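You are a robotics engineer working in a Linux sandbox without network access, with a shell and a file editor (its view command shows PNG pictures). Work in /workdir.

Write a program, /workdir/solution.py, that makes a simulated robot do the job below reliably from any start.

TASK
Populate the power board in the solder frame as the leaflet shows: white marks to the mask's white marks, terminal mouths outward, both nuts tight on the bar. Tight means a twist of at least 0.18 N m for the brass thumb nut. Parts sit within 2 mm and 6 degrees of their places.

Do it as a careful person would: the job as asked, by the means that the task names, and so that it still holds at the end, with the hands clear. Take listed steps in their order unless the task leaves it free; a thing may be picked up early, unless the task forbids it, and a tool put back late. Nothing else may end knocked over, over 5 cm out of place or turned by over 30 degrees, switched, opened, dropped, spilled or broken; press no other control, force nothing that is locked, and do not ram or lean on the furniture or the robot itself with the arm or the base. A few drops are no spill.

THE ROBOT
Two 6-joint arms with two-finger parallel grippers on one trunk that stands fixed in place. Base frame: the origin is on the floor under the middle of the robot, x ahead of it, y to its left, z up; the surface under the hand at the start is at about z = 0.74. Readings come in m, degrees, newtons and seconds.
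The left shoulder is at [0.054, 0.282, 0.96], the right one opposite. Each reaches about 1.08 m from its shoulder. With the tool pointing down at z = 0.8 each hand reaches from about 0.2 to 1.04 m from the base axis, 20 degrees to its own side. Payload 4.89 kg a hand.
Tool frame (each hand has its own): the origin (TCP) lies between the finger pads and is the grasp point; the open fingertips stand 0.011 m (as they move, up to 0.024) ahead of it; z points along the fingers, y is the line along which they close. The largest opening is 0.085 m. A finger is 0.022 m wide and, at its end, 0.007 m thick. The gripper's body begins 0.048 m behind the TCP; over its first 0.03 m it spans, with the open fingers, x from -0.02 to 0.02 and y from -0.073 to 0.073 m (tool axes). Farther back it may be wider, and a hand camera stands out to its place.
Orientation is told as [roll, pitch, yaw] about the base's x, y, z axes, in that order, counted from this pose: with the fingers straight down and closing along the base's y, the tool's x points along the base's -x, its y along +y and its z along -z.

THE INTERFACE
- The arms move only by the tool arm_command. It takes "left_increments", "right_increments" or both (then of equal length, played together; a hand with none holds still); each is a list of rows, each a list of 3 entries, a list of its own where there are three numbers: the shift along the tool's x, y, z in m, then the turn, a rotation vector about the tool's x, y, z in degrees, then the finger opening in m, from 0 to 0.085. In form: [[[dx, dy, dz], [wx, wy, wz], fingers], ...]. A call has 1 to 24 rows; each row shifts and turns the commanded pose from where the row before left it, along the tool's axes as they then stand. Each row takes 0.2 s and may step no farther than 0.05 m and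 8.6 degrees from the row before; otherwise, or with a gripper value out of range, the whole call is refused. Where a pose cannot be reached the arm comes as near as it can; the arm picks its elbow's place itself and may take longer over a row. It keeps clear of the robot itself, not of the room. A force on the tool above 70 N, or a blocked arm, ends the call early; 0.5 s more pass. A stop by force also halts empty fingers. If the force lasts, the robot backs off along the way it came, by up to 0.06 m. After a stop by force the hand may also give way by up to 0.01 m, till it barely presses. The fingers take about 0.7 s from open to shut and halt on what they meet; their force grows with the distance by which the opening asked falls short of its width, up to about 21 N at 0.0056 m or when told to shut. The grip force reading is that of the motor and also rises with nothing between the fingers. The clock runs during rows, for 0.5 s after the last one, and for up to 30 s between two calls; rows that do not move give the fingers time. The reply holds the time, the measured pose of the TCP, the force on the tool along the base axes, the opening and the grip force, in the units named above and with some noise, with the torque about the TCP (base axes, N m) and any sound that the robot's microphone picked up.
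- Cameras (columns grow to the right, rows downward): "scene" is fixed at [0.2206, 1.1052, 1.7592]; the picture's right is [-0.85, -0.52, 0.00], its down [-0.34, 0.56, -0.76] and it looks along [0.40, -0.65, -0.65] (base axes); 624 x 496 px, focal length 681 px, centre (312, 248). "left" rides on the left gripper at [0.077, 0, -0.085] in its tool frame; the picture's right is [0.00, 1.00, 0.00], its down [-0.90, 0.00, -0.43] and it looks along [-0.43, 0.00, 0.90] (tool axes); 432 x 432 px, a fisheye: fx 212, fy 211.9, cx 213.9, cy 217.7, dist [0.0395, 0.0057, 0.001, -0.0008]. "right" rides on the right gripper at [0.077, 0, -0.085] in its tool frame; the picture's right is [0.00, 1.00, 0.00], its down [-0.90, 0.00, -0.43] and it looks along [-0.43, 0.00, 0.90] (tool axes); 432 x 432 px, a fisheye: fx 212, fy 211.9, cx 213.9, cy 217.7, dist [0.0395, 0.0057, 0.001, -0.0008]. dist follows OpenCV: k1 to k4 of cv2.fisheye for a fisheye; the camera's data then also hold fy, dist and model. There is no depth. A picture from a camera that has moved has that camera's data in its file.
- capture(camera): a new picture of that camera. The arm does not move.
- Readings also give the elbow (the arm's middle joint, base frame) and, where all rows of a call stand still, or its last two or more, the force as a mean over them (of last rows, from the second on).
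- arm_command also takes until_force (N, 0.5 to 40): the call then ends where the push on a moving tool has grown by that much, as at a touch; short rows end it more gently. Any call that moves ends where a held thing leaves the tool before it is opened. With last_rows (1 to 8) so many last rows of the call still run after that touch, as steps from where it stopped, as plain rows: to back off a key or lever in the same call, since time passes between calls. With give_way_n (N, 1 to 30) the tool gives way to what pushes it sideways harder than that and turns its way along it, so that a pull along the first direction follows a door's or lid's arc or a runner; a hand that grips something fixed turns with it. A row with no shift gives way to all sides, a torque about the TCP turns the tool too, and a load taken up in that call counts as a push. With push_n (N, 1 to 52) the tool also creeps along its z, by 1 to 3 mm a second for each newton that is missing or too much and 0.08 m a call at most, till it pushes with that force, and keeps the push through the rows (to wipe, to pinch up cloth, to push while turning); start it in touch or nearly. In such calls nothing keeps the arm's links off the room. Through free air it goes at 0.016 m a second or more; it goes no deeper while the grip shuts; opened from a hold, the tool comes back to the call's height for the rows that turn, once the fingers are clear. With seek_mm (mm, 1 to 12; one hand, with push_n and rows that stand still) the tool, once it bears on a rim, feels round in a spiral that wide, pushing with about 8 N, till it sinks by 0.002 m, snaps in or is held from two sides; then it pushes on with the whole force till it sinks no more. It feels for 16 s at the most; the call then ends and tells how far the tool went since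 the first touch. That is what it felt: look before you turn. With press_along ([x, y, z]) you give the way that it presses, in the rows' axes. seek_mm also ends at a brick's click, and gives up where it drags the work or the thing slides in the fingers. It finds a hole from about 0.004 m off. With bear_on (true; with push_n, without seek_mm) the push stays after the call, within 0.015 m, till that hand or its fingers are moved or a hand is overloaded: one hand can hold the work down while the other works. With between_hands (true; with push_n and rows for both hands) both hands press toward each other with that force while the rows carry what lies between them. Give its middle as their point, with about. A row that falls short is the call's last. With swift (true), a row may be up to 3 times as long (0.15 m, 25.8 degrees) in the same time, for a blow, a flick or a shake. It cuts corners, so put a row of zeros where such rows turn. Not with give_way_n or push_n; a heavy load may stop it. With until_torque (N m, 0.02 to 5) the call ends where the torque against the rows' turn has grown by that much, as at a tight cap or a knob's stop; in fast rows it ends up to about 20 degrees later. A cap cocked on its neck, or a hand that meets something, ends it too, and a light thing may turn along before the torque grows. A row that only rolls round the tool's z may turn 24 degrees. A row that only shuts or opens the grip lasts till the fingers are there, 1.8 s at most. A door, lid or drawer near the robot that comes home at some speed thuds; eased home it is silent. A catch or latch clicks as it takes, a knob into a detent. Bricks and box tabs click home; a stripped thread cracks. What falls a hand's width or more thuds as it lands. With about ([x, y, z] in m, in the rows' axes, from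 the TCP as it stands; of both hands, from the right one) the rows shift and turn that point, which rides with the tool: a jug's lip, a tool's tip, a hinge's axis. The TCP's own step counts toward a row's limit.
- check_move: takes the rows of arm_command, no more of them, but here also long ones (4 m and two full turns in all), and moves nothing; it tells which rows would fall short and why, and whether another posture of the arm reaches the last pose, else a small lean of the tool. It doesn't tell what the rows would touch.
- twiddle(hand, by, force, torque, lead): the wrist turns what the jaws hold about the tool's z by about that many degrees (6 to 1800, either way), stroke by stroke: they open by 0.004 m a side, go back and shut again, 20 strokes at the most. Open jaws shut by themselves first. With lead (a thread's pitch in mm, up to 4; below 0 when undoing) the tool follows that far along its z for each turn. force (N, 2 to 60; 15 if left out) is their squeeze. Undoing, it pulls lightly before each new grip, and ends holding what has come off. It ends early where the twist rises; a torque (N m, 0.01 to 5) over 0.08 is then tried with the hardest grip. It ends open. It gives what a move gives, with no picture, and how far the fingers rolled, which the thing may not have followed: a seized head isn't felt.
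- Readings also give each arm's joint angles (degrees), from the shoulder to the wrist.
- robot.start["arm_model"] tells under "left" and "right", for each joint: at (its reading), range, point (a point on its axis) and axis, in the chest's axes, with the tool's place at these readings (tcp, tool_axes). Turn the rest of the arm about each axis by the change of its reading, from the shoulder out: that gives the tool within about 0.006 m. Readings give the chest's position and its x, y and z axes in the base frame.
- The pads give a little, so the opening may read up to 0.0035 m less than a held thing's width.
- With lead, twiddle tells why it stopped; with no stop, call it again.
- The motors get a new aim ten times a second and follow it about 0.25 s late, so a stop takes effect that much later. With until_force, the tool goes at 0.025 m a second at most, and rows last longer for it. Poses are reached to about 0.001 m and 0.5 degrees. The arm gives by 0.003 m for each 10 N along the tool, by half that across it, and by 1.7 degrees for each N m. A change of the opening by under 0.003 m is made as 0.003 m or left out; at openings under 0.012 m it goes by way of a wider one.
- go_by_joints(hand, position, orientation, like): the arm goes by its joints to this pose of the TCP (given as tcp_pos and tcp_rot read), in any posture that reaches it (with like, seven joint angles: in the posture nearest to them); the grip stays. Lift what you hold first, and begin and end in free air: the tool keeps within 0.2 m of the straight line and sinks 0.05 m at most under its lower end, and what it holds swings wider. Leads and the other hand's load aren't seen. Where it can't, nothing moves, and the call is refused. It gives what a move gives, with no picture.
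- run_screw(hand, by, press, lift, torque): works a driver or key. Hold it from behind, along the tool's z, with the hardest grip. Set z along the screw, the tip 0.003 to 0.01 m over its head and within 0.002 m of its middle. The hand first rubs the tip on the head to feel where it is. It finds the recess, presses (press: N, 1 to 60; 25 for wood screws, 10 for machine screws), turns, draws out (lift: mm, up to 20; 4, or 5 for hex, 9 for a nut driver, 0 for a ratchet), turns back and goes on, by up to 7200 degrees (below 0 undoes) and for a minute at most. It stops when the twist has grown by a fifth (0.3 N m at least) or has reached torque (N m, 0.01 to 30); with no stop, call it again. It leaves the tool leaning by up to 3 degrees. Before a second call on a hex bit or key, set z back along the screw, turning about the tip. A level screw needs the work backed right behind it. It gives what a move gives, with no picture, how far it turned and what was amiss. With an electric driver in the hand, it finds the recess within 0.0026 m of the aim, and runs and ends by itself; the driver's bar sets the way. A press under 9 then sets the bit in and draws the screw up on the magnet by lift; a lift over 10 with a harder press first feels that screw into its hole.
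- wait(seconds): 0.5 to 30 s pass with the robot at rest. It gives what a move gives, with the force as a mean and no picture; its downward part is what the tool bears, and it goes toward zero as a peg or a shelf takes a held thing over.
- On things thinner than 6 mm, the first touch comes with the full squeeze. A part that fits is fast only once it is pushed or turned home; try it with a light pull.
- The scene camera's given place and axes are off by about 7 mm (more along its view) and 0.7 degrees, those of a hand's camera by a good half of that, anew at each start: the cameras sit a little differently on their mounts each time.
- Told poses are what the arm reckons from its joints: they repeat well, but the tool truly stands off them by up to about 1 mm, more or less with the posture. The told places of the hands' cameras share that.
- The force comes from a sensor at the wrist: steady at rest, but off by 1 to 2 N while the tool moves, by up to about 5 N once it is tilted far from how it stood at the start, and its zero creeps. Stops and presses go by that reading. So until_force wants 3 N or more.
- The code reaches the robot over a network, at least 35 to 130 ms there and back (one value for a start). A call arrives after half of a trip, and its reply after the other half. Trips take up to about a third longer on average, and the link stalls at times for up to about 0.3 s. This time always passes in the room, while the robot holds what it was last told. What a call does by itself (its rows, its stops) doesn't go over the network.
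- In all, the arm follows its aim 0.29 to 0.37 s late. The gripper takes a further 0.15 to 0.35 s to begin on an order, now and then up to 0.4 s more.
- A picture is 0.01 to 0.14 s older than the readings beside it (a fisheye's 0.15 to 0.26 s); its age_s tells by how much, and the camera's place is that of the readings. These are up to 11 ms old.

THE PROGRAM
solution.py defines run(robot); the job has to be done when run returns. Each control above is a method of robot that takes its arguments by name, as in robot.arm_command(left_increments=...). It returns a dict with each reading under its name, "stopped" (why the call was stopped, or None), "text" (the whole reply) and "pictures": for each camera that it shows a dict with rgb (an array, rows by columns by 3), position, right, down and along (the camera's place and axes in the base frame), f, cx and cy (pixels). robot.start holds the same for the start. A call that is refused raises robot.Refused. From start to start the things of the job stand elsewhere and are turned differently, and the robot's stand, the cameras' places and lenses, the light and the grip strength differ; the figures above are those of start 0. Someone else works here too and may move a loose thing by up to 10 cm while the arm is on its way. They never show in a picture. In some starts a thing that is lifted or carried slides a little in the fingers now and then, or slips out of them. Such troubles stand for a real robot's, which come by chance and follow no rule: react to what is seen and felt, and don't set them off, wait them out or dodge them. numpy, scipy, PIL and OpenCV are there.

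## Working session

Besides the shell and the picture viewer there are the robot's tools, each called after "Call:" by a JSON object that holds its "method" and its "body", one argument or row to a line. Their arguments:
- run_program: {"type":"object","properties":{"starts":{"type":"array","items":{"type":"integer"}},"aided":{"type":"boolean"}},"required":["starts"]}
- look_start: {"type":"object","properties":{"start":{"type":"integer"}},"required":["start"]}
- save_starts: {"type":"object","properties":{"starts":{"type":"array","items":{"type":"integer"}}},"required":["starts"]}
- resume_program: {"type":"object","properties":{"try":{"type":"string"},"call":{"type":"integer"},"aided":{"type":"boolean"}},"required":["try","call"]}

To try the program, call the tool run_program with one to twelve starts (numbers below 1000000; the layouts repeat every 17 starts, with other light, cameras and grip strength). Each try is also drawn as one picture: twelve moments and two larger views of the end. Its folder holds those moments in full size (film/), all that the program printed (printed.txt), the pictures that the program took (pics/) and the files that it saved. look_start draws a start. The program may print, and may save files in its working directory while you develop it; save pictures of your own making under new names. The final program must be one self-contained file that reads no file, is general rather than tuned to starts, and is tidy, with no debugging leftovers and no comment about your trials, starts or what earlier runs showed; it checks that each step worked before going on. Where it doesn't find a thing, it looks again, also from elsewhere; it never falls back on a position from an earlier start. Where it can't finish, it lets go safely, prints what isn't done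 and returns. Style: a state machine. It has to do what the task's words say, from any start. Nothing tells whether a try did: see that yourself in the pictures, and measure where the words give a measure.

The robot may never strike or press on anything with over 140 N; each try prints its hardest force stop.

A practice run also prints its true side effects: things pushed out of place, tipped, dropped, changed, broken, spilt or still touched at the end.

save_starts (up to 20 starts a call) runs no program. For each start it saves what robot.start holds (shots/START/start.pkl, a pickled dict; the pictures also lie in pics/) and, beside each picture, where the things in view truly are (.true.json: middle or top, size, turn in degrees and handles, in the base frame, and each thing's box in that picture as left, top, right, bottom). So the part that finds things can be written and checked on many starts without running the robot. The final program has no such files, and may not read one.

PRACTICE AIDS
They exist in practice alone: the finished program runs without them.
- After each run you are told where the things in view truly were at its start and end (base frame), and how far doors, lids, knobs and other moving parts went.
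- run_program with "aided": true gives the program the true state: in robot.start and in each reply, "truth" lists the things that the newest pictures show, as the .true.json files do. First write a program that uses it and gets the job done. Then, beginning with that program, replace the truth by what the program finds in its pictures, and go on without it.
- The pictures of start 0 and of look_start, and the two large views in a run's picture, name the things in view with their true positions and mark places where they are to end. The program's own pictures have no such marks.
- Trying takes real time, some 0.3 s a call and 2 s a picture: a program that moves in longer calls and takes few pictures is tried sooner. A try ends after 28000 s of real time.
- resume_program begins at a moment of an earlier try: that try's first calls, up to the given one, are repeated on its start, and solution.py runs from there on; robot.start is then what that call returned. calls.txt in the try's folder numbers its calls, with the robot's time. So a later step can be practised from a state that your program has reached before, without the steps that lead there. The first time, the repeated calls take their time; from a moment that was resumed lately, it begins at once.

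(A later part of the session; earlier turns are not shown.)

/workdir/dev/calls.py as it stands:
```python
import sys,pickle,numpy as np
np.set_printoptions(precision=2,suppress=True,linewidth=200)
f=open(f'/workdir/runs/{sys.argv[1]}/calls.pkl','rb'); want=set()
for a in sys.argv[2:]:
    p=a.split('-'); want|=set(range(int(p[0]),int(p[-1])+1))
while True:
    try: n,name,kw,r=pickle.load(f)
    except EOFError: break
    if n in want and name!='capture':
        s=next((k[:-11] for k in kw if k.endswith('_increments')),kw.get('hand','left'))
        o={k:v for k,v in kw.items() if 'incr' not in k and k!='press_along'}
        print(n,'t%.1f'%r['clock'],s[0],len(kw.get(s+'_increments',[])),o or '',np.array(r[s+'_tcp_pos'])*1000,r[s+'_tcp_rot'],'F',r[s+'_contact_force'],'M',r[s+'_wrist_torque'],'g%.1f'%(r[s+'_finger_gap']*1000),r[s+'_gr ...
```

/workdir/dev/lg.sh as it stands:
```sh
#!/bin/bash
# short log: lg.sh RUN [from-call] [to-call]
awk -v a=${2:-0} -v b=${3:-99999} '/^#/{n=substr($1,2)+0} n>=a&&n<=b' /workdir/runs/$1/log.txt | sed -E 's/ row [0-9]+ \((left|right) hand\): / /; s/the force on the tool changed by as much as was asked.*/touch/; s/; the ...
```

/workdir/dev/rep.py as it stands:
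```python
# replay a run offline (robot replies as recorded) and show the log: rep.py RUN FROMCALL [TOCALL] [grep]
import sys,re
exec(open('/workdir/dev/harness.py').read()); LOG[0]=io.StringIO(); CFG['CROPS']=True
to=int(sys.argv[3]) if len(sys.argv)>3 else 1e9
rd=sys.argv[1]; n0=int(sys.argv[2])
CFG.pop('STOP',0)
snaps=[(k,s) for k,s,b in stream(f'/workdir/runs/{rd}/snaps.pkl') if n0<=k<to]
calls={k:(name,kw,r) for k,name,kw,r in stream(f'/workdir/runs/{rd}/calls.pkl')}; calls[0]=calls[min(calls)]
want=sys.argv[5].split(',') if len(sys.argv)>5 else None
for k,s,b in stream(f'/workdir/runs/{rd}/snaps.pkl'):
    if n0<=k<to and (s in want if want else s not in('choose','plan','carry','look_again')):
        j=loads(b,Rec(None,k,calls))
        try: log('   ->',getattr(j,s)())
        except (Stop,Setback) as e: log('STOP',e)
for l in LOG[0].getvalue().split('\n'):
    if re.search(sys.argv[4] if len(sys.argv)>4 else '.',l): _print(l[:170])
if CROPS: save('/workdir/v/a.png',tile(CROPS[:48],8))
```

View /workdir/v/a.png

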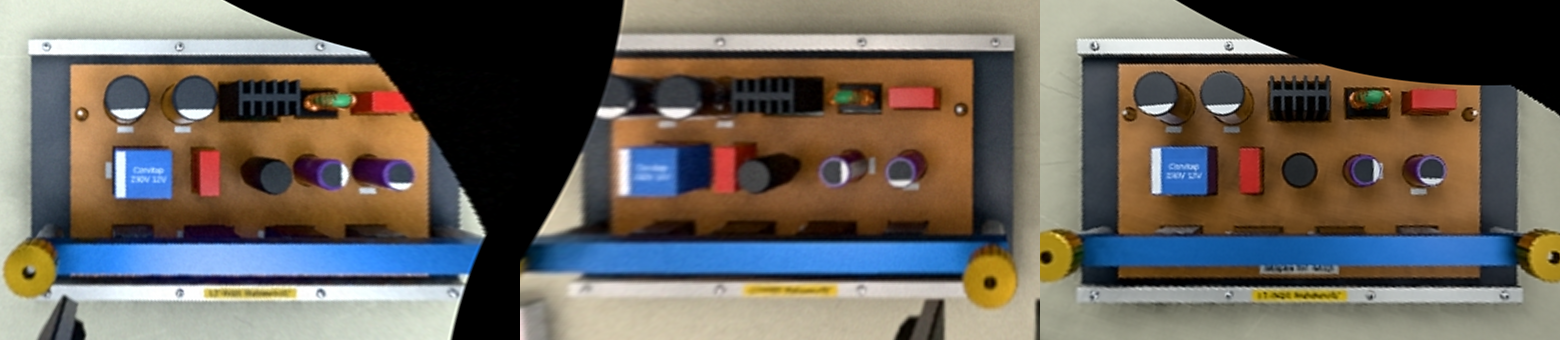

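```bash
cd /workdir && sed -i 's/| grep -v -E "until_force/| grep -v -E "identify.*None|until_force/' dev/lg.sh; dev/lg.sh 021_start2 115 159 | cut -c1-130; echo; dev/lg.sh 021_start4 120 150| cut -c1-130; python3 dev/calls.py 021_start4 141-142 | cut -c1-200; python3 dev/rep.py 021_start2 115 159 'zzz' check,look,pick
```

```text
#117 t269 PUT_IN choke
 fit_grip left 1 share 0.81 move [-0.1 -0. -0.] [0. -0.2 -0.] gap 9.1
 fit_large mask 1 0.87 [-0.2 -0.1 1.3] yaw -0.07
 feel short 0.9
 seat True off [-0.5 -0. -0.6] F [-0.4 -0.1 2.3] tilt 1
#123 t283 CHECK choke
 fit_large mask 1 0.90 [-0.2 0.2 1.8] yaw 0.03
 sits 1 None [0. 0. 0.] [0. 0. 0.] s9.00
 fit_large mask 3 0.71 [-0.1 0.1 0.8] yaw 0.02
 sits 3 0.5mm 11.7deg [-9.6 -6.5 -1.7] [0.1 -0.2 0.5] s9.00
#130 t293 LOOK choke
 plan left tilt 11 w [10.] merit [1.49] spot None
#138 t310 PICK choke
 confirm False [0. 0. 0.]
#140 t315 LOOK choke
 plan left tilt 11 w [10.] merit [1.49] spot None
#148 t328 PICK choke
 confirm False [0.4 -0.1 -0.]
#151 t339 LOOK choke
#159 t353 LOOK big
 identify black [620. 328.] big@[612. 321. 753.] z[-0.91 -0.41 0.] x[-0.4 0.88 -0.24] m1.48 s0.5

#120 t281 LOOK big
 identify black [1020. 342.] big@[1022. 343. 752.] z[0.33 0.94 0.] x[-0.94 0.33 -0.05] m1.72 s0.4
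 plan left tilt 15 w [25.] merit [1.29] spot [760. 0. 752.6]
#133 t310 PICK big
 confirm True [0.3 -0.1 -0.4]
 feel short 0.1
 shut True gap 25.2 width 25.0 F [0.1 0. 0.3]
 fit_grip left 1 share 1.00 move [-0.4 -0.1 -0.9] [0. 1.2 -0.1] gap 25.2
#141 t332 PUT_ASIDE big
 #142 left {} F[1.1, 0.2, 0.1] the held thing left the tool
Setback in state put_aside: the big slipped out
#142 t333 FIND_DROPPED big
 identify black [904. 162.] relay@[894. 147. 775.] z[-0.48 0.74 -0.47] x[0.12 -0.47 -0.88] m1.05 s0.0
#149 t349 LOOK big
 identify black [688. -158.] big@[676. -157. 752.] z[-0.39 0.92 0.01] x[0.6 0.26 -0.75] m1.32 s0.3
142 t333.4 l 13  [933.3 235.2 844.2] [-14.8, 0.1, 52.5] F [1.1, 0.2, 0.1] M [0.01, 0.18, 0.02] g0.0 16.3 the held thing left the tool; the commanded pose is now the measured one stopped in row 4 (left
```

View /workdir/v/a.png

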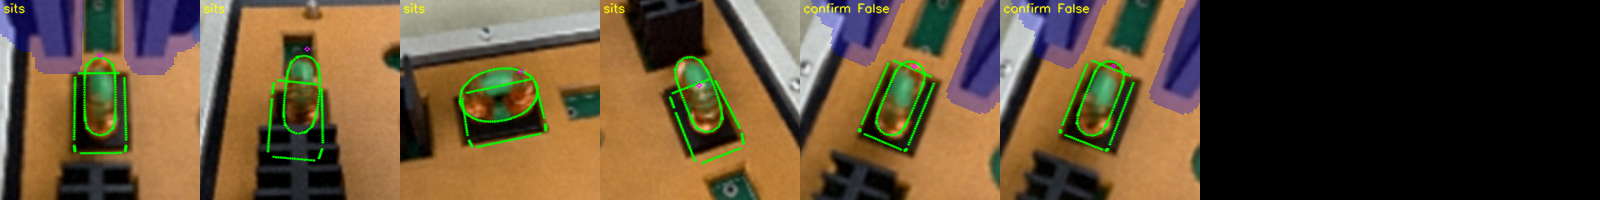

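```bash
cd /workdir; ls; ls src dev; wc -l src/*.py; ls runs | tail -20
```

```text
dev
pics
runs
shots
solution.py
src
start0
v
dev:
TT0.pkl
TT1.pkl
ba.py
base.py
cal0.pkl
cal012.pkl
cal1.py
calls.py
cfg.py
crops.py
ed.py
eng.py
exp1.py
exp2.py
exp3.py
exp4.py
exp5.py
exp6.py
exp7.py
harness.py
he0L.npy
he0R.npy
lg.sh
lib0.py
meas1.py
meas2.py
meas3.py
meas4.py
prof.py
rep.py
show.py
sum.py
t1.py
t10.py
t11.py
t12.py
t13.py
t14.py
t15.py
t16.py
t2.py
t3.py
t4.py
t5.py
t6.py
t7.py
t8.py
t9.py
term.pkl
views0.pkl
views1.pkl
vis.py
vz.py
x.py

src:
a_geometry.py
b_robot_model.py
c_fitting.py
d_kinds.py
e_finding.py
f_world.py
g_arm.py
h_grips.py
i_job.py
    84 src/a_geometry.py
    78 src/b_robot_model.py
   247 src/c_fitting.py
   260 src/d_kinds.py
   214 src/e_finding.py
   305 src/f_world.py
   226 src/g_arm.py
   337 src/h_grips.py
   550 src/i_job.py
  2301 total
012_start2
013_start0
014_start0
015_start0
016_start0
017_start0
018_start0
019_start0
020_start0
020_start1
020_start2
020_start4
020_start5
020_start6
021_start0
021_start1
021_start2
021_start4
021_start5
021_start6
```

```bash
cd /workdir; cat src/a_*.py src/b_*.py src/c_*.py
```

```text
import copy
from functools import lru_cache
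from itertools import product

import cv2
import numpy as np
from scipy.spatial import ConvexHull
from scipy.spatial.transform import Rotation

# ---------------------------------------------------------------- poses (4 x 4 matrices, metres)

MM = 0.001
X, Y, Z = np.eye(3)


def pose(rot=np.eye(3), at=(0, 0, 0)):
    T = np.eye(4)
    T[:3, :3], T[:3, 3] = rot, at
    return T


def shift(*at):
    return pose(at=np.ravel(at))


def turn(axis, degrees):
    return pose(cv2.Rodrigues(np.radians(degrees) * np.asarray(axis, float))[0])


def flat(x, y, z, yaw):
    return shift(x, y, z) @ turn(Z, yaw)


def twist(v):
    """The pose given by a shift and a rotation vector."""
    return pose(cv2.Rodrigues(np.asarray(v[3:6], float))[0], v[:3])


def axes(y, z, at=(0, 0, 0)):
    return pose(np.array([np.cross(y, z), y, z], float).T, at)


def inv(T):
    return pose(T[:3, :3].T, -T[:3, :3].T @ T[:3, 3])


def put(T, points):
    return np.asarray(points, float) @ T[:3, :3].T + T[:3, 3]


def between(A, B, share):
    spin = cv2.Rodrigues(A[:3, :3].T @ B[:3, :3])[0].ravel()
    return pose(A[:3, :3] @ cv2.Rodrigues(spin * share)[0], A[:3, 3] + share * (B[:3, 3] - A[:3, 3]))


def raised(T, height):
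    return shift(0, 0, height) @ T


def yaw_of(T):
    return np.degrees(np.arctan2(T[1, 0], T[0, 0]))


def angle_between(A, B):
    return np.degrees(np.arccos(np.clip((np.sum(A[:3, :3] * B[:3, :3]) - 1) / 2, -1, 1)))


def apart(A, B):
    return float(np.linalg.norm(A[:3, 3] - B[:3, 3]))


def unit(v):
    return v / np.maximum(np.linalg.norm(v, axis=-1, keepdims=True), 1e-12)


def wrap(degrees):
    return (degrees + 180) % 360 - 180


def around(degrees):
    """Level unit vectors at these angles."""
    a = np.radians(degrees)
    return np.stack([np.cos(a), np.sin(a), 0 * a], -1)


# ---------------------------------------------------------------- the arms and the grippers

SIDES = ("left", "right")
TABLE = 0.74
HAND_DOWN = np.diag([-1.0, 1.0, -1.0])
LENS = np.array([0.077, 0.0, -0.085])
LENS_AXES = np.array([[0, 1, 0], [-0.9027, 0, -0.4302], [-0.4302, 0, 0.9027]]).T
HIP = np.array([0.06, 0.42, 0.96])
UPPER_ARM, FOREARM, ARM_OFFSET, WRIST_LINK, TOOL_LENGTH = 0.425, 0.392, 0.134, 0.1, 0.242
WRIST_RADIUS, WIDEST = 0.06, 0.085


def tool_pose(position, rpy):
    return pose(Rotation.from_euler("xyz", rpy, degrees=True).as_matrix() @ HAND_DOWN, position)


def posture(side, T):
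    """Inverse kinematics for a stack of tool poses: the joints that matter, the reach to spare and the
    height of the wrist's underside."""
    mirror = np.array([1, 1 if side == "left" else -1, 1])
    x, z = T[..., :3, 0] * mirror, T[..., :3, 2] * mirror
    centre = T[..., :3, 3] * mirror - TOOL_LENGTH * z - HIP
    radius = np.maximum(np.hypot(centre[..., 0], centre[..., 1]), ARM_OFFSET)
    heading = np.degrees(np.arctan2(centre[..., 1], centre[..., 0]) + np.arcsin(ARM_OFFSET / radius))
    out, across = around(heading), around(heading + 90)
    link = unit(np.cross(z, across))
    wrist = centre - WRIST_LINK * link
    far, high = np.sum(wrist * out, -1), wrist[..., 2]
    stretch = np.hypot(far, high)
    return dict(spare=np.minimum(UPPER_ARM + FOREARM - stretch, stretch - 0.25),
                swing=np.degrees(np.arcsin(np.clip(np.sum(z * across, -1), -1, 1))),
                nod=np.degrees(np.arctan2(link[..., 2], np.sum(link * out, -1))),
                roll=np.degrees(np.arctan2(np.sum(x * np.cross(z, link), -1), -np.sum(x * link, -1))),
                underside=np.minimum(high, centre[..., 2]) + HIP[2] - WRIST_RADIUS,
                centre=(centre + HIP) * mirror, across=across * mirror)


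def reaches(side, T, spare=0.006):
    q = posture(side, T)
    return ((q["spare"] > spare) & (q["underside"] > TABLE + 0.04)
            & (abs(q["swing"]) < 72) & (abs(q["nod"]) < 80) & (abs(q["roll"]) < 166))


def tip_reach(gap):
    """How far the fingertips stand ahead of the TCP at this opening."""
    return np.sqrt(0.0571 ** 2 - (gap / 2 - 0.0055) ** 2) - 0.0325


def block(xs, ys, zs):
    return np.array([[x, y, z] for x in xs for y in ys for z in zs], float)


def drum(radius, z0, z1, sides=32, at=(0, 0)):
    ring = around(np.arange(sides) * 360 / sides) * radius + [*at, 0]
    return np.vstack([ring + z0 * Z, ring + z1 * Z])


def gripper_pieces(gap):
    """The gripper as convex pieces (their corners in the tool frame); the two pads come first."""
    h, tip = gap / 2 / MM, tip_reach(gap) / MM
    knuckle = -68 - 20 * (gap / WIDEST) ** 1.3
    finger = [
        block((-11, 11), (h, h + 7), (tip - 38, tip)),
        np.vstack([block((-8, 8), (h + 6, h + 11.5), [tip - 5.5]), block((-9, 9), (h + 6, h + 14.5), (tip - 15, tip - 38))]),
        np.vstack([block((-10, 10), (h + 6, h + 14.5), [tip - 29]),
                   block((-13.5, 13.5), (h + 1, h + 31), (tip - 47, tip - 56))]),
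        np.vstack([block((-18, 18), (h + 1.5, h + 14), (tip - 39, tip - 50)), block((-20, 20), (7, 20), (-72, -84))]),
        np.vstack([block((-12, 12), (h + 19, h + 31), (tip - 46, tip - 56)),
                   block((-12, 12), (30, 69), (knuckle - 7, knuckle + 6))])]
    pieces = [piece * [1, sign, 1] for piece in finger for sign in (1, -1)]
    pieces += [np.vstack([block((-17, 17), (-22, 22), [-51]), block((-20, 20), (-42, 42), (-82, -100))]),
               drum(39, -290, -97, 12),
               block((-58, -30), (-20, 20), (-140, -88)),
               block((-17, 17), (-17, 17), (-36, -2)) @ LENS_AXES.T + LENS / MM,
               np.vstack([block([36], (-8, 8), (-132, -118)), block([85], (-8, 8), (-108, -94))])]
    return [piece * MM for piece in pieces]


# ---------------------------------------------------------------- pictures and outline fitting


def hull_order(points):
    return cv2.convexHull(np.asarray(points, np.float32), returnPoints=False).ravel()


def along_loop(corners, step, trim=0.0):
    """Evenly spread points on a closed line, and the line's direction at each."""
    span = np.roll(corners, -1, 0) - corners
    length = np.linalg.norm(span, axis=1)
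    ends = np.cumsum(length)
    s = np.arange(step / 2, ends[-1], step)
    k = np.searchsorted(ends, s)
    rest = ends[k] - s
    keep = (length[k] < 4 * trim) | (np.minimum(rest, length[k] - rest) >= trim)
    way = unit(span[k])
    return (corners[k] + way * (length[k] - rest)[:, None])[keep], way[keep]


def hull_seen_from(corners, eye):
    """The corners of a convex body that make up its outline, in order."""
    ahead = unit(corners.mean(0) - eye)
    side = unit(np.cross(ahead, [0.6, 0.48, 0.64] if abs(ahead @ [0.6, 0.48, 0.64]) < 0.9 else X))
    ray = corners - eye
    depth = np.maximum(ray @ ahead, 1e-3)
    return corners[hull_order(1000 * np.c_[ray @ side, ray @ np.cross(ahead, side)] / depth[:, None])]


class Body:
    """A convex body, told by its corners; its edges in a picture are its outline."""

    def __init__(self, corners, tone=None, step=0.8):
        self.corners, self.tone, self.step = corners * MM, tone, step * MM

    def edges(self, eye):
        points, way = along_loop(hull_seen_from(self.corners, eye), self.step, 1.2 * MM)
        outward = unit(np.cross(way, points - eye))
        return points, way, outward * np.sign(np.sum(outward * (points - self.corners.mean(0)), 1))[:, None]


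class Rim:
    """The edge of a plate or of a hole in it; levels are the (outward step, height) of its profile."""

    def __init__(self, outline, levels, tone, hole=False, step=2.5):
        self.points, self.way = along_loop(np.c_[outline, np.zeros(len(outline))] * MM, step * MM, 1.2 * MM)
        self.outward = np.cross(self.way, Z) * (-1 if hole else 1)
        self.levels, self.tone = np.array(levels, float) * MM, tone

    def edges(self, eye):
        ray = eye - self.points - self.levels[0, 1] * Z
        slope = np.sum(ray * self.outward, 1) / np.maximum(ray[:, 2], 1e-3)
        level = self.levels[np.argmax(self.levels[:, 0] - slope[:, None] * self.levels[:, 1], 1)]
        return self.points + self.outward * level[:, :1] + Z * level[:, 1:], self.way, self.outward


def oblong(width, depth, at=(0, 0)):
    return np.array([[-1, -1], [1, -1], [1, 1], [-1, 1]]) * [width / 2, depth / 2] + at


def circle(diameter, at=(0, 0)):
    return around(np.arange(0, 360, 7.5))[:, :2] * diameter / 2 + at


TABLE_COLOUR = np.array([190.0, 190.0, 169.0])


def all_of(*terms):
    return np.clip(np.minimum.reduce(terms), -1, 1)


def colour_evidence(rgb, name):
    """From -1 to 1: how surely each pixel of a balanced picture has the named colour."""
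    r, g, b = np.moveaxis(rgb + 10, -1, 0)
    warm, cool, light = np.log(r / g), np.log(b / g), np.maximum(np.maximum(r, g), b) - 10
    rules = dict(
        table=lambda: all_of((0.075 - np.hypot(warm, cool + 0.115)) / 0.025, (light - 80) / 20),
        white=lambda: all_of((0.13 - abs(warm)) / 0.04, (0.11 - abs(cool - 0.05)) / 0.03, (light - 110) / 25),
        grey=lambda: all_of((0.13 - abs(cool - warm - 0.14)) / 0.06, (0.11 - abs(warm + 0.06)) / 0.04,
                            (light - 50) / 25),
        black=lambda: all_of((92 - light) / 25, (0.5 - abs(warm)) / 0.15, (0.6 - abs(cool)) / 0.15),
        slate=lambda: all_of((135 - light) / 25, (0.45 - abs(warm)) / 0.1, (0.25 - abs(cool - 0.15)) / 0.08),
        red=lambda: all_of((warm - 0.52) / 0.15, (cool + 0.45) / 0.15, (0.3 - cool) / 0.15),
        pink=lambda: all_of((0.17 - abs(warm - 0.29)) / 0.06, (0.13 - abs(cool - 0.09)) / 0.05, (light - 110) / 25),
        purple=lambda: all_of((cool - 0.3) / 0.12, (warm - 0.02) / 0.1, (light - 45) / 20),
        blue=lambda: all_of((cool - 0.2) / 0.08, (-0.17 - warm) / 0.12, (light - 70) / 20),
        green=lambda: all_of((-0.22 - warm) / 0.12, (0.08 - cool) / 0.08, (light - 55) / 20),
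        orange=lambda: all_of((warm - 0.2) / 0.08, (-0.25 - cool) / 0.12, (cool + 0.35 + 2.2 * warm) / 0.2),
        coil=lambda: all_of((np.maximum(warm, 0) - cool - 0.24) / 0.08,
                            np.maximum((0.26 - warm) / 0.08, (130 - light) / 20), (0.6 - warm - 0.4 * cool) / 0.15),
        brass=lambda: all_of((-0.28 - 2.4 * abs(warm - 0.12) - cool) / 0.15, (light - 55) / 20))
    return np.maximum.reduce([rules[word]() for word in name.split()]).astype(np.float32)


class View:
    """One picture of a hand camera with its pose, and the part of it that nothing blocks."""

    def __init__(self, picture, mount=np.eye(4)):
        self.rgb = picture["rgb"].astype(np.float32)
        self.maps = {}
        u, _, vt = np.linalg.svd(np.array([picture[k] for k in ("right", "down", "along")], float).T)
        self.told = pose(u @ vt, picture["position"])
        self.focal = float(picture["f"]), float(picture["fy"])
        self.middle = float(picture["cx"]), float(picture["cy"])
        self.bend = [float(k) for k in picture["dist"]]
        self.free = np.zeros(self.rgb.shape[:2], np.uint8)
        cv2.circle(self.free, tuple(np.round(self.middle).astype(int)), int(self.focal[0] * 1.08), 1, -1)
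        self.free[:4] = self.free[-4:] = self.free[:, :4] = self.free[:, -4:] = 0
        self.mount(mount)

    def mount(self, correction):
        self.T = self.told @ correction
        self.eye = self.T[:3, 3]

    def moved(self, step):
        """The same picture, as if the camera had been carried along by this step."""
        other = copy.copy(self)
        other.told = step @ self.told
        other.mount(inv(self.told) @ self.T)
        return other

    def table_tint(self, start, widths):
        """The logs of the table's red and blue over its green, and its green, as this camera shows them."""
        sample = cv2.blur(self.rgb, (3, 3))[::4, ::4][self.free[::4, ::4] > 0]
        sample = sample[sample.min(1) > 70]
        tint, found, green = np.log(sample[:, ::2] / sample[:, 1:2]), start, 185.0
        for width in widths:
            near = np.linalg.norm(tint - found, axis=1) < width
            if near.sum() > 400:
                found, green = np.median(tint[near], 0), np.median(sample[near, 1])
        return found, green

    def balance(self, cast):
        """Scale the colours so that the table gets its standard colour."""
        green = self.table_tint(cast, (0.04, 0.03))[1]
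        self.rgb *= (TABLE_COLOUR / green / np.exp([cast[0], 0, cast[1]])).astype(np.float32)

    def map(self, name):
        """A picture-sized map: "light", its log "shade", "ridge" (thin light lines) or the evidence for colours."""
        if name not in self.maps:
            if name == "light":
                self.maps[name] = self.rgb.min(2)
            elif name == "shade":
                self.maps[name] = np.log(self.map("light") + 15)
            elif name == "ridge":
                thin = cv2.morphologyEx(self.map("light"), cv2.MORPH_TOPHAT, np.ones((5, 5), np.uint8))
                self.maps[name] = cv2.dilate(thin, cv2.getStructuringElement(cv2.MORPH_CROSS, (3, 3)))
            else:
                self.maps[name] = colour_evidence(cv2.GaussianBlur(self.rgb, (0, 0), 0.6), name)
            for old in list(self.maps)[:-5]:
                del self.maps[old]
        return self.maps[name]

    def pixels(self, Q):
        """Where points given in the camera's frame show."""
        x, y = Q[..., 0], Q[..., 1]
        r = np.sqrt(x * x + y * y) + 1e-12
        off = np.minimum(np.arctan2(r, Q[..., 2]), 1.9)
        t, (k1, k2, k3, k4) = off * off, self.bend
        scale = off * (1 + t * (k1 + t * (k2 + t * (k3 + t * k4)))) / r
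        return np.stack([x * scale * self.focal[0] + self.middle[0], y * scale * self.focal[1] + self.middle[1]], -1)

    def project(self, points):
        kind = np.float32 if points.size > 9000 else float
        return self.pixels((points.astype(kind) - self.eye.astype(kind)) @ self.T[:3, :3].astype(kind))

    def without(self, bodies, margin=2):
        """The same view with the pixels of these convex bodies marked as blocked."""
        other = copy.copy(self)
        other.free = self.free.copy()
        for corners in bodies:
            if put(inv(self.T), corners)[:, 2].max() > 0.005:
                rim = self.project(along_loop(hull_seen_from(corners, self.eye), 1.5 * MM)[0])
                rim = [np.round(rim * 8).astype(np.int32)]
                cv2.fillPoly(other.free, rim, 0, shift=3)
                cv2.polylines(other.free, rim, True, 0, 2 * margin + 1, shift=3)
        return other

    def read(self, image, uv, how=cv2.INTER_LINEAR):
        grid = uv.reshape(-1, uv.shape[-2], 2).astype(np.float32)
        return cv2.remap(image, grid, None, how).reshape(uv.shape[:-1] + image.shape[2:])

    def clear(self, uv):
        return self.read(self.free, uv, cv2.INTER_NEAREST) > 0

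    def find_edges(self, T, piece, reach):
        """Search across each model edge for the picture's edge: (points, normals, offsets, number sought)."""
        points, way, outward = piece.edges(put(inv(T), self.eye))
        if not len(points):
            return points, np.zeros((0, 2)), np.zeros(0), 0
        uv = self.project(put(T, points))
        along = unit(self.project(put(T, points + 1e-4 * way)) - uv)
        normal = along[:, ::-1] * [1, -1]
        normal *= np.sign(np.sum(normal * (self.project(put(T, points + 1e-4 * outward)) - uv), 1))[:, None]
        s = np.arange(-reach - 1, reach + 1.01, 0.5)
        line = uv[:, None] + s[:, None] * normal[:, None]
        colours = sum(self.read(self.rgb, line + k * along[:, None], cv2.INTER_CUBIC) for k in (-1, 0, 1)) / 3
        change = colours[:, :-2] - colours[:, 2:]
        rise = np.linalg.norm(change, axis=2) if piece.tone is None else change @ unit(np.array(piece.tone))
        inner = rise[:, 1:-1]
        peaks = inner * (inner >= rise[:, :-2]) * (inner >= rise[:, 2:]) * self.clear(line)[:, 2:-2]
        best = np.argmax(peaks * np.exp(-0.7 * (s[2:-2] / reach) ** 2), 1)
        rows = np.arange(len(best))
        a, b, c = rise[rows, best], rise[rows, best + 1], rise[rows, best + 2]
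        offset = s[best + 2] + 0.25 * np.clip((a - c) / np.minimum(a - 2 * b + c, -1e-6), -1, 1)
        seen = self.clear(uv)
        ok = seen & (peaks[rows, best] > 7)
        return points[ok], normal[ok], (np.sum(normal * uv, 1) + offset)[ok], int(seen.sum())


def fit_outline(views, pieces, place, spread, reaches_px=(5, 3, 2, 1.5), mount=None):
    """Fit parameters so that the model's edges meet the pictures' edges.

    place(x, k) is the model's pose for view k and spread the prior deviation of each parameter;
    mount(x), if given, is the camera's correction. Returns x and the share of edge points that agree.
    """
    spread = np.asarray(spread, float)
    x, share = np.zeros(len(spread)), 0.0

    def camera(view, x):
        return view.T if mount is None else view.told @ mount(x)

    def misfit(x):
        return np.concatenate([np.sum(view.pixels(put(inv(camera(view, x)) @ place(x, k), points)) * normal, 1) - level
                               for k, (view, (points, normal, level)) in enumerate(zip(views, found))])

    for reach in reaches_px:
        found, sought = [], 0
        for k, view in enumerate(views):
            T = view.T @ inv(camera(view, x)) @ place(x, k)
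            hits = [view.find_edges(T, piece, reach) for piece in pieces]
            found.append([np.concatenate([hit[i] for hit in hits]) for i in range(3)])
            sought += sum(hit[3] for hit in hits)
        r = misfit(x)
        if len(r) < 8:
            return x, 0.0
        slope = np.stack([(misfit(x + 1e-5 * e) - r) / 1e-5 for e in np.eye(len(x))], 1)
        step = np.zeros(len(x))
        for width in np.geomspace(0.6 * reach, max(0.2 * reach, 0.4), 8):
            weight = 0.7 / (1 + ((r + slope @ step) / width) ** 2) ** 2 / width ** 2
            step = -np.linalg.solve(slope.T @ (weight[:, None] * slope) + np.diag(spread ** -2.0),
                                    slope.T @ (weight * r) + x * spread ** -2.0)
        x = x + step
        share = np.sum(abs(misfit(x)) < 0.7) / max(sought, 1)
    return x, share
```

```bash
cd /workdir; cat src/d_*.py
```

```text
# ---------------------------------------------------------------- what the things look like (sizes in mm)

LEAD = 4.5
WHITE, DARK = (1, 1, 1), (-1, -1, -1)
HALF_TURNS = [np.eye(4), turn(Z, 180), turn(X, 180), turn(Y, 180)]
BOX_RESTS = [np.eye(4), turn(X, 90), turn(Y, 90)]


def brick(width, depth, height, at=(0, 0, 0)):
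    return block((-width / 2, width / 2), (-depth / 2, depth / 2), (-height / 2, height / 2)) + at


def slab(width, depth, z0, z1, at=(0, 0)):
    return brick(width, depth, z1 - z0, (*at, (z0 + z1) / 2))


class Cue:
    """A sign of how a thing is turned: some spots are lighter than others by about step (below 0: are not)."""

    def __init__(self, light, dark, normal, step=60.0, image="light", slack=-0.2):
        self.light, self.dark = np.array(light) * MM, np.array(dark) * MM
        self.normal, self.step, self.image, self.slack = np.array(normal, float), step, image, slack
        self.middle = self.light.mean(0)

    def judge(self, views, T):
        """For a stack of poses: near 1 where the sign shows, below 0 where it should show and does not."""
        total, weights = 0.0, 0.25
        for view in views:
            ray = view.eye - T[:, :3, :3] @ self.middle - T[:, :3, 3]
            weight = np.clip(np.sum(unit(ray) * (T[:, :3, :3] @ self.normal), 1) + self.slack, 0, 0.5)
            weight *= np.minimum(0.16 / np.linalg.norm(ray, axis=1), 1.2) ** 2
            levels = []
            for spots in (self.light, self.dark):
                uv = view.project(spots @ T[:, :3, :3].transpose(0, 2, 1) + T[:, None, :3, 3])
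                clear = view.clear(uv)
                weight = weight * np.clip(2 * clear.mean(1) - 1, 0, 1)
                levels.append(np.sum(view.read(view.map(self.image), uv) * clear, 1) / np.maximum(clear.sum(1), 1))
            rise = (levels[0] - levels[1]) / self.step
            total = total + weight * (np.clip(rise if self.step > 0 else 0.8 - abs(rise), -0.3, 1.3) - 0.3)
            weights = weights + weight
        return total / weights


class Stripe:
    """A white stripe on a round thing, about its -x: on a ring of spots it spans half degrees to either side."""

    STEP = 3
    TURNS = [flip @ turn(Z, angle) for flip in HALF_TURNS[::2] for angle in range(0, 360, 3)]

    def __init__(self, radius, heights, half, on_top=False):
        outward = around(np.arange(180.0, 540, self.STEP))[:, None]
        self.spots = (outward * radius + np.array(heights)[:, None] * Z) * MM
        self.normals, self.half = outward * 0 + Z if on_top else outward, round(half / self.STEP)

    def judge(self, views, T):
        """Like a cue's, for a pose in all TURNS."""
        return np.concatenate([self.votes(views, base) for base in T[::len(self.spots)]])

    def votes(self, views, T):
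        def ahead(values, steps):
            return np.array([np.roll(values, -k) for k in steps])

        spots, total, weights = put(T, self.spots), 0.0, 0.25
        for view in views:
            uv, ray = view.project(spots), view.eye - spots
            clear = view.clear(uv)
            light = np.sum(view.read(view.map("light"), uv) * clear, 1) / np.maximum(clear.sum(1), 1)
            seen = np.mean(clear * np.clip(np.sum(unit(ray) * (self.normals @ T[:3, :3].T), 2) - 0.45, 0, 0.4), 1)
            seen *= min(0.16 / np.linalg.norm(ray.mean((0, 1))), 1.2) ** 2
            for side in (1, -1):
                within, beyond = (side * (self.half + way * np.arange(1, 5)) for way in (-1, 1))
                rise = np.log(ahead(light, within).mean(0) + 15) - np.log(ahead(light, beyond).mean(0) + 15)
                weight = ahead(seen, np.r_[within[:2], beyond[:2]]).min(0) * (ahead(seen, [within[3], beyond[3]]).min(0) > 0)
                total, weights = total + weight * (np.clip(rise / 1.1, -0.3, 1.8) - 0.3), weights + weight
            dark = ahead(seen * np.clip((70 - light) / 30, 0, 1), range(2 - self.half, self.half - 1)).mean(0)
            total, weights = total - 2 * dark, weights + dark
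        return total / weights


class Border:
    """A straight border of white print: its ends, the way out of the white, and its face's normal."""

    def __init__(self, start, end, outward, normal):
        self.points, self.outward, self.normal = np.linspace(start, end, 16) * MM, outward, normal
        self.slack, self.steepest = ((-1, -0.5, 0, 0.5, 1), 0.3) if normal[2] else ((0,), 0.5)

    def contrast(self, view, T):
        """For a stack of poses: from 0 to 1, how sharply the picture steps from white to dark along the border."""
        def pixels(step):
            return view.project((self.points + step * self.outward) @ T[:, :3, :3].transpose(0, 2, 1) + T[:, None, :3, 3])

        uv, light = pixels(0.0), view.map("light")
        along = unit(uv[:, -1:] - uv[:, :1])
        out = along[..., ::-1] * [1, -1]
        out = out * np.sign(np.sum(out * (pixels(MM) - uv), -1, keepdims=True))
        ray = unit(view.eye - T[:, :3, :3] @ self.points.mean(0) - T[:, :3, 3])
        seen = view.clear(uv) * np.clip((np.sum(ray * (T[:, :3, :3] @ self.normal), 1) - self.steepest) * 12, 0, 1)[:, None]
        deep = view.read(light, pixels(-1.8 * MM))
        rises = [np.minimum(view.read(light, uv + (k - 0.8) * out), 1.3 * deep) - view.read(light, uv + (k + 0.8) * out)
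                 for k in self.slack]
        return np.max([np.mean(seen * np.sqrt(np.clip(rise - 8, 0, 150) / 150), 1) for rise in rises], 0)


def lead_cue(leads, bottom):
    on = np.array([[x, y, bottom - z] for x, y in leads for z in (2.0, 2.8, 3.6)])
    return Cue(on, np.vstack([on + 3.5 * X, on - 3.5 * X]), -Z, 25.0, "ridge", 0.25)


def band_cue(width, depth, top):
    across = np.linspace(-0.35, 0.35, 5) * depth
    return Cue(block(np.array([2.2, 3.8]) - width / 2, across, [top]),
               block([7.6 - width / 2, width / 2 - 1.8], across, [top]), Z, 0.7, "shade")


class Kind:
    """A sort of thing.

    solids: its convex pieces, with their shades; edges: what shows in a picture; colour: its colour names;
    turns: the turns that keep its outline, told apart by the cues; rests: how it may lie on a table;
    borders: the print that tells a round thing's turn more finely;
    faces: for each closing direction of a grip, the solid that the pads bear on;
    alike: the turns about its upright axis that make no difference.
    """

    def __init__(self, name, colour, solids, edges=None, cues=(), turns=HALF_TURNS[:2], rests=BOX_RESTS[:1],
                 faces=(), leads=(), borders=(), pale=None, alike=(0,), shades=None):
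        self.name, self.colour, self.cues, self.rests, self.pale = name, colour, cues, rests, pale
        self.shades = shades or [colour.split()[0]] * len(solids)
        self.solids = [solid * MM for solid in solids]
        self.edges, self.borders = edges or [Body(solid) for solid in solids], list(borders)
        self.turns, self.alike, self.leads = np.array(turns), alike, leads
        self.faces = [(around(angle), solid * MM) for angle, solid in faces]
        corners = np.vstack(self.solids)
        self.bottom, self.top = corners[:, 2].min(), corners[:, 2].max()
        tips = [[x * MM, y * MM, self.bottom - LEAD * MM] for x, y in leads]
        self.corners = np.vstack([corners] + tips)
        self.radius = np.linalg.norm(self.corners[:, :2], axis=1).max()
        self.round = len(faces) > 2


def box_part(name, colour, size, leads, cues, turns=HALF_TURNS, **more):
    body = brick(*size)
    return Kind(name, colour, [body], [Body(brick(*(np.array(size) - 0.4)))], cues + [lead_cue(leads, -size[2] / 2)],
                turns, BOX_RESTS, [(0, body), (90, body)], leads, **more)


def can_part(name, colour, diameter, height, pitch):
    r, h = diameter / 2, height / 2
    body, leads = drum(r, -h, h, 48), [(-pitch, 0), (pitch, 0)]
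    cues = [Stripe(r, np.linspace(6.5 - h, h - 2.5, 9), 30), Stripe(0.78 * r, [h], 42, True), lead_cue(leads, -h)]
    borders = [Border(around(180.0 + 30 * s) * r + (6 - h) * Z, around(180.0 + 30 * s) * r + (h - 2) * Z,
                      around(180.0 + 120 * s), around(180.0 + 30 * s)) for s in (1, -1)]
    borders.append(Border((-0.58 * r, -0.6 * r, h), (-0.58 * r, 0.6 * r, h), X, Z))
    return Kind(name, colour, [body], [Body(drum(r - 0.15, 0.1 - h, h - 0.1, 48))], cues, Stripe.TURNS, BOX_RESTS[:2],
                [(angle, body) for angle in range(0, 180, 15)], leads, borders, pale="white black")


def choke_part():
    base = slab(26, 17, -15.25, -6.25)
    ring = np.vstack([around(np.arange(0, 360, 12))[:, [0, 2, 1]] * (7.8 + 4.7 * np.cos(a)) + [0, 4.7 * np.sin(a), 2.75]
                      for a in np.radians(np.arange(-90, 91, 30))])
    disc = drum(12.5, -5, 5)[:, [0, 2, 1]] + [0, 0, 2.75]
    rests = [np.eye(4), turn(X, 102), turn(X, -102), turn(Y, 90), turn(Y, -90)]
    return Kind("choke", "black coil", [base, disc], [Body(base), Body(ring)], turns=HALF_TURNS[:1],
                rests=rests, faces=[(0, base), (90, disc)], leads=block((-8, 8), (-5, 5), [0])[:, :2],
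                pale="orange green", alike=(0, 180))


def terminal_part():
    poles = np.array([-7.5, 0, 7.5])
    cues = [Cue(block(poles, (-1.6, 1.6), [11]), np.vstack([block(poles, (-4.8, 4.8), [11]),
                block((-3.75, 3.75), (-2.6, 2.6), [11])]), Z, 0.25, "shade")]
    cues += [Cue(block(poles, [7.5 * side], (-4, 8)), block(poles, [7.5 * side], (2, 3.5)), side * Y, -0.5 * side, "shade")
             for side in (1, -1)]
    return box_part("terminal", "grey", (24, 15, 22), [(x, 2.5) for x in poles], cues,
                    [turn(Y, a) @ T for a in (0, 90) for T in HALF_TURNS])


def nut_part():
    head = drum(13, -5, 5)
    cues = [Cue(drum(4.6, z, z, 4), [[0, 0, z]], np.sign(z) * Z, 1.0, "brass") for z in (5, -11)]
    return Kind("nut", "brass", [head, drum(6, -11, -5)], [Body(drum(12.8, -5, 5))], cues, HALF_TURNS[::2],
                [np.eye(4), turn(X, 90), turn(X, 55)], [(angle, head) for angle in range(0, 180, 30)],
                alike=range(0, 360, 30))


BIG = can_part("large capacitor", "black", 25, 35, 5)
PURPLE = can_part("purple capacitor", "purple", 18, 27, 3.75)
CHOKE, TERMINAL, NUT = choke_part(), terminal_part(), nut_part()
RELAY = box_part("relay", "black", (29, 14, 22), block((-10.6, 4, 10.5), (-3.8, 3.8), [0])[:, :2],
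                 [band_cue(29, 14, 11)], pale="white")
TRANSFORMER = box_part("transformer", "blue", (33, 28, 27), [(-10, -10), (-10, 10), (7, -10), (7, 10)],
                       [band_cue(33, 28, 13.5)], [turn(X, a) @ T for a in (0, 90) for T in HALF_TURNS], pale="white")
FILM = box_part("film capacitor", "red", (27, 12, 22), [(-11, 0), (11, 0)],
                [Cue(block(range(-8, 9, 2), [6 * s], (1.5, 2.8)), block(range(-8, 9, 2), [6 * s], (-1.5, -2.8)),
                     s * Y, 35.0) for s in (1, -1)], alike=(0, 180))
PARTS = {CHOKE: 1, BIG: 2, FILM: 2, TRANSFORMER: 1, PURPLE: 2, TERMINAL: 2, RELAY: 2, NUT: 2}

# The frame's axes: x along its length, y away from the posts, z up from the table.
LEDGE, BOARD_TOP, PLATE_TOP, MASK_TOP, SHOULDER, BAR_TOP, STUD_TOP = 8.4, 10.0, 13.0, 18.0, 37.3, 47.3, 59.0
PITCH, THREAD = 1.0 * MM, 6.2 * MM
POSTS = [(-128, -44), (128, -44)]
PINS = [(-107.6, 36), (107.6, 36)]
HEAT_SINK = (0, 44)

# The leaflet's step, the part, the middle of its window, and the turn that brings mark to mark or mouth outward.
WINDOWS = [(4, CHOKE, (43, 43), 0), (4, BIG, (-43, 43), 90), (4, BIG, (-80, 43), 90),
           (5, FILM, (80, 43), 0), (5, FILM, (-30, 0), 90), (5, TRANSFORMER, (-70, 0), 0),
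           (6, PURPLE, (38, 0), 180), (6, PURPLE, (76, 0), 90),
           (7, TERMINAL, (-75, -44), 0), (7, TERMINAL, (75, -44), 0), (7, RELAY, (-26, -44), 0), (7, RELAY, (26, -44), 0)]


def window_outline(kind, at, yaw):
    width, depth = np.ptp(kind.solids[0][:, :2], axis=0) / MM + 0.6
    return circle(width, at) if kind.round else oblong(*((depth, width) if yaw % 180 else (width, depth)), at)


def frame_kind():
    posts = [drum(7.5, PLATE_TOP, SHOULDER, 24, at) for at in POSTS]
    solids = [slab(46, 148, 0, PLATE_TOP, (119 * s, 0)) for s in (1, -1)]
    solids += [slab(284, 14, 0, PLATE_TOP, (0, 67 * s)) for s in (1, -1)]
    solids += [slab(284, 10, 0, 19, (0, 79 * s)) for s in (1, -1)] + posts
    solids += [drum(2.6, SHOULDER, STUD_TOP, 8, at) for at in POSTS] + [drum(2, PLATE_TOP, 25, 8, at) for at in PINS]
    edges = [Rim(oblong(192, 120), [(0, 3), (0, 8)], DARK, hole=True)]
    edges += [Rim(oblong(284, 10, (0, 79 * s)), [(0, 19)], WHITE) for s in (1, -1)] + [Body(post) for post in posts]
    label = np.arange(-28, 29, 4)
    cues = [Cue(block(label, [79], [19]), block(label, [-79], [19]), Z),
            Cue(block((-128, 128), (-47, -41), [SHOULDER]), block((-128, 128), (47, 41), [SHOULDER]), Z)]
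    return Kind("frame", "slate", solids, edges, cues, shades=["black grey"] * 12)


def board_kind():
    sink = slab(34, 20, 1.6, 33.6, HEAT_SINK)
    spots = block((-12, -6, 0, 6, 12), (40, 44, 48), [12])
    return Kind("board", "green", [slab(200, 128, 0, 1.6), sink],
                [Rim(oblong(200, 128), [(0, 1.6), (0, 0)], None), Body(sink, DARK, 1.5)],
                [Cue(spots * [1, -1, 1], spots, Z, 30.0)], faces=[(0, sink), (90, sink)], shades=["green", "black grey"])


def mask_kind():
    knob = drum(10, 15, 35)
    edges = [Rim(oblong(230, 136), [(0, 5), (0, 0)], (1, 0, -1)), Body(knob, DARK, 1.2)]
    edges += [Rim(window_outline(*window[1:]), [(0, 2.6), (0, 0)], (1, 0, -1), hole=True) for window in WINDOWS]
    label = block(np.arange(-22, 23, 4), (-64.5, -59.5), [5])
    return Kind("mask", "orange", [slab(230, 136, 0, 5), knob], edges, [Cue(label, label * [1, -1, 1], Z)],
                faces=[(angle, knob) for angle in range(0, 180, 15)], shades=["orange", "black"])


def bar_kind():
    body = slab(274, 16, 0, 10)
    return Kind("bar", "blue", [body, slab(170, 12, -4, 0)], [Body(body, step=1.5)], turns=HALF_TURNS[:1],
                faces=[(90, slab(40, 16, 0, 10))], alike=(0, 180))


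FRAME, BOARD, MASK, BAR = frame_kind(), board_kind(), mask_kind(), bar_kind()
FOAM = Kind("foam", "pink", [slab(178, 116, 0, 11)], [Rim(oblong(170, 108), [(0, 11)], (0, -1, 0))],
            turns=HALF_TURNS[:1])
LEAFLET_WIDTH, LEAFLET_HEIGHT, LEAFLET_RUN = 427, 260, 150
```

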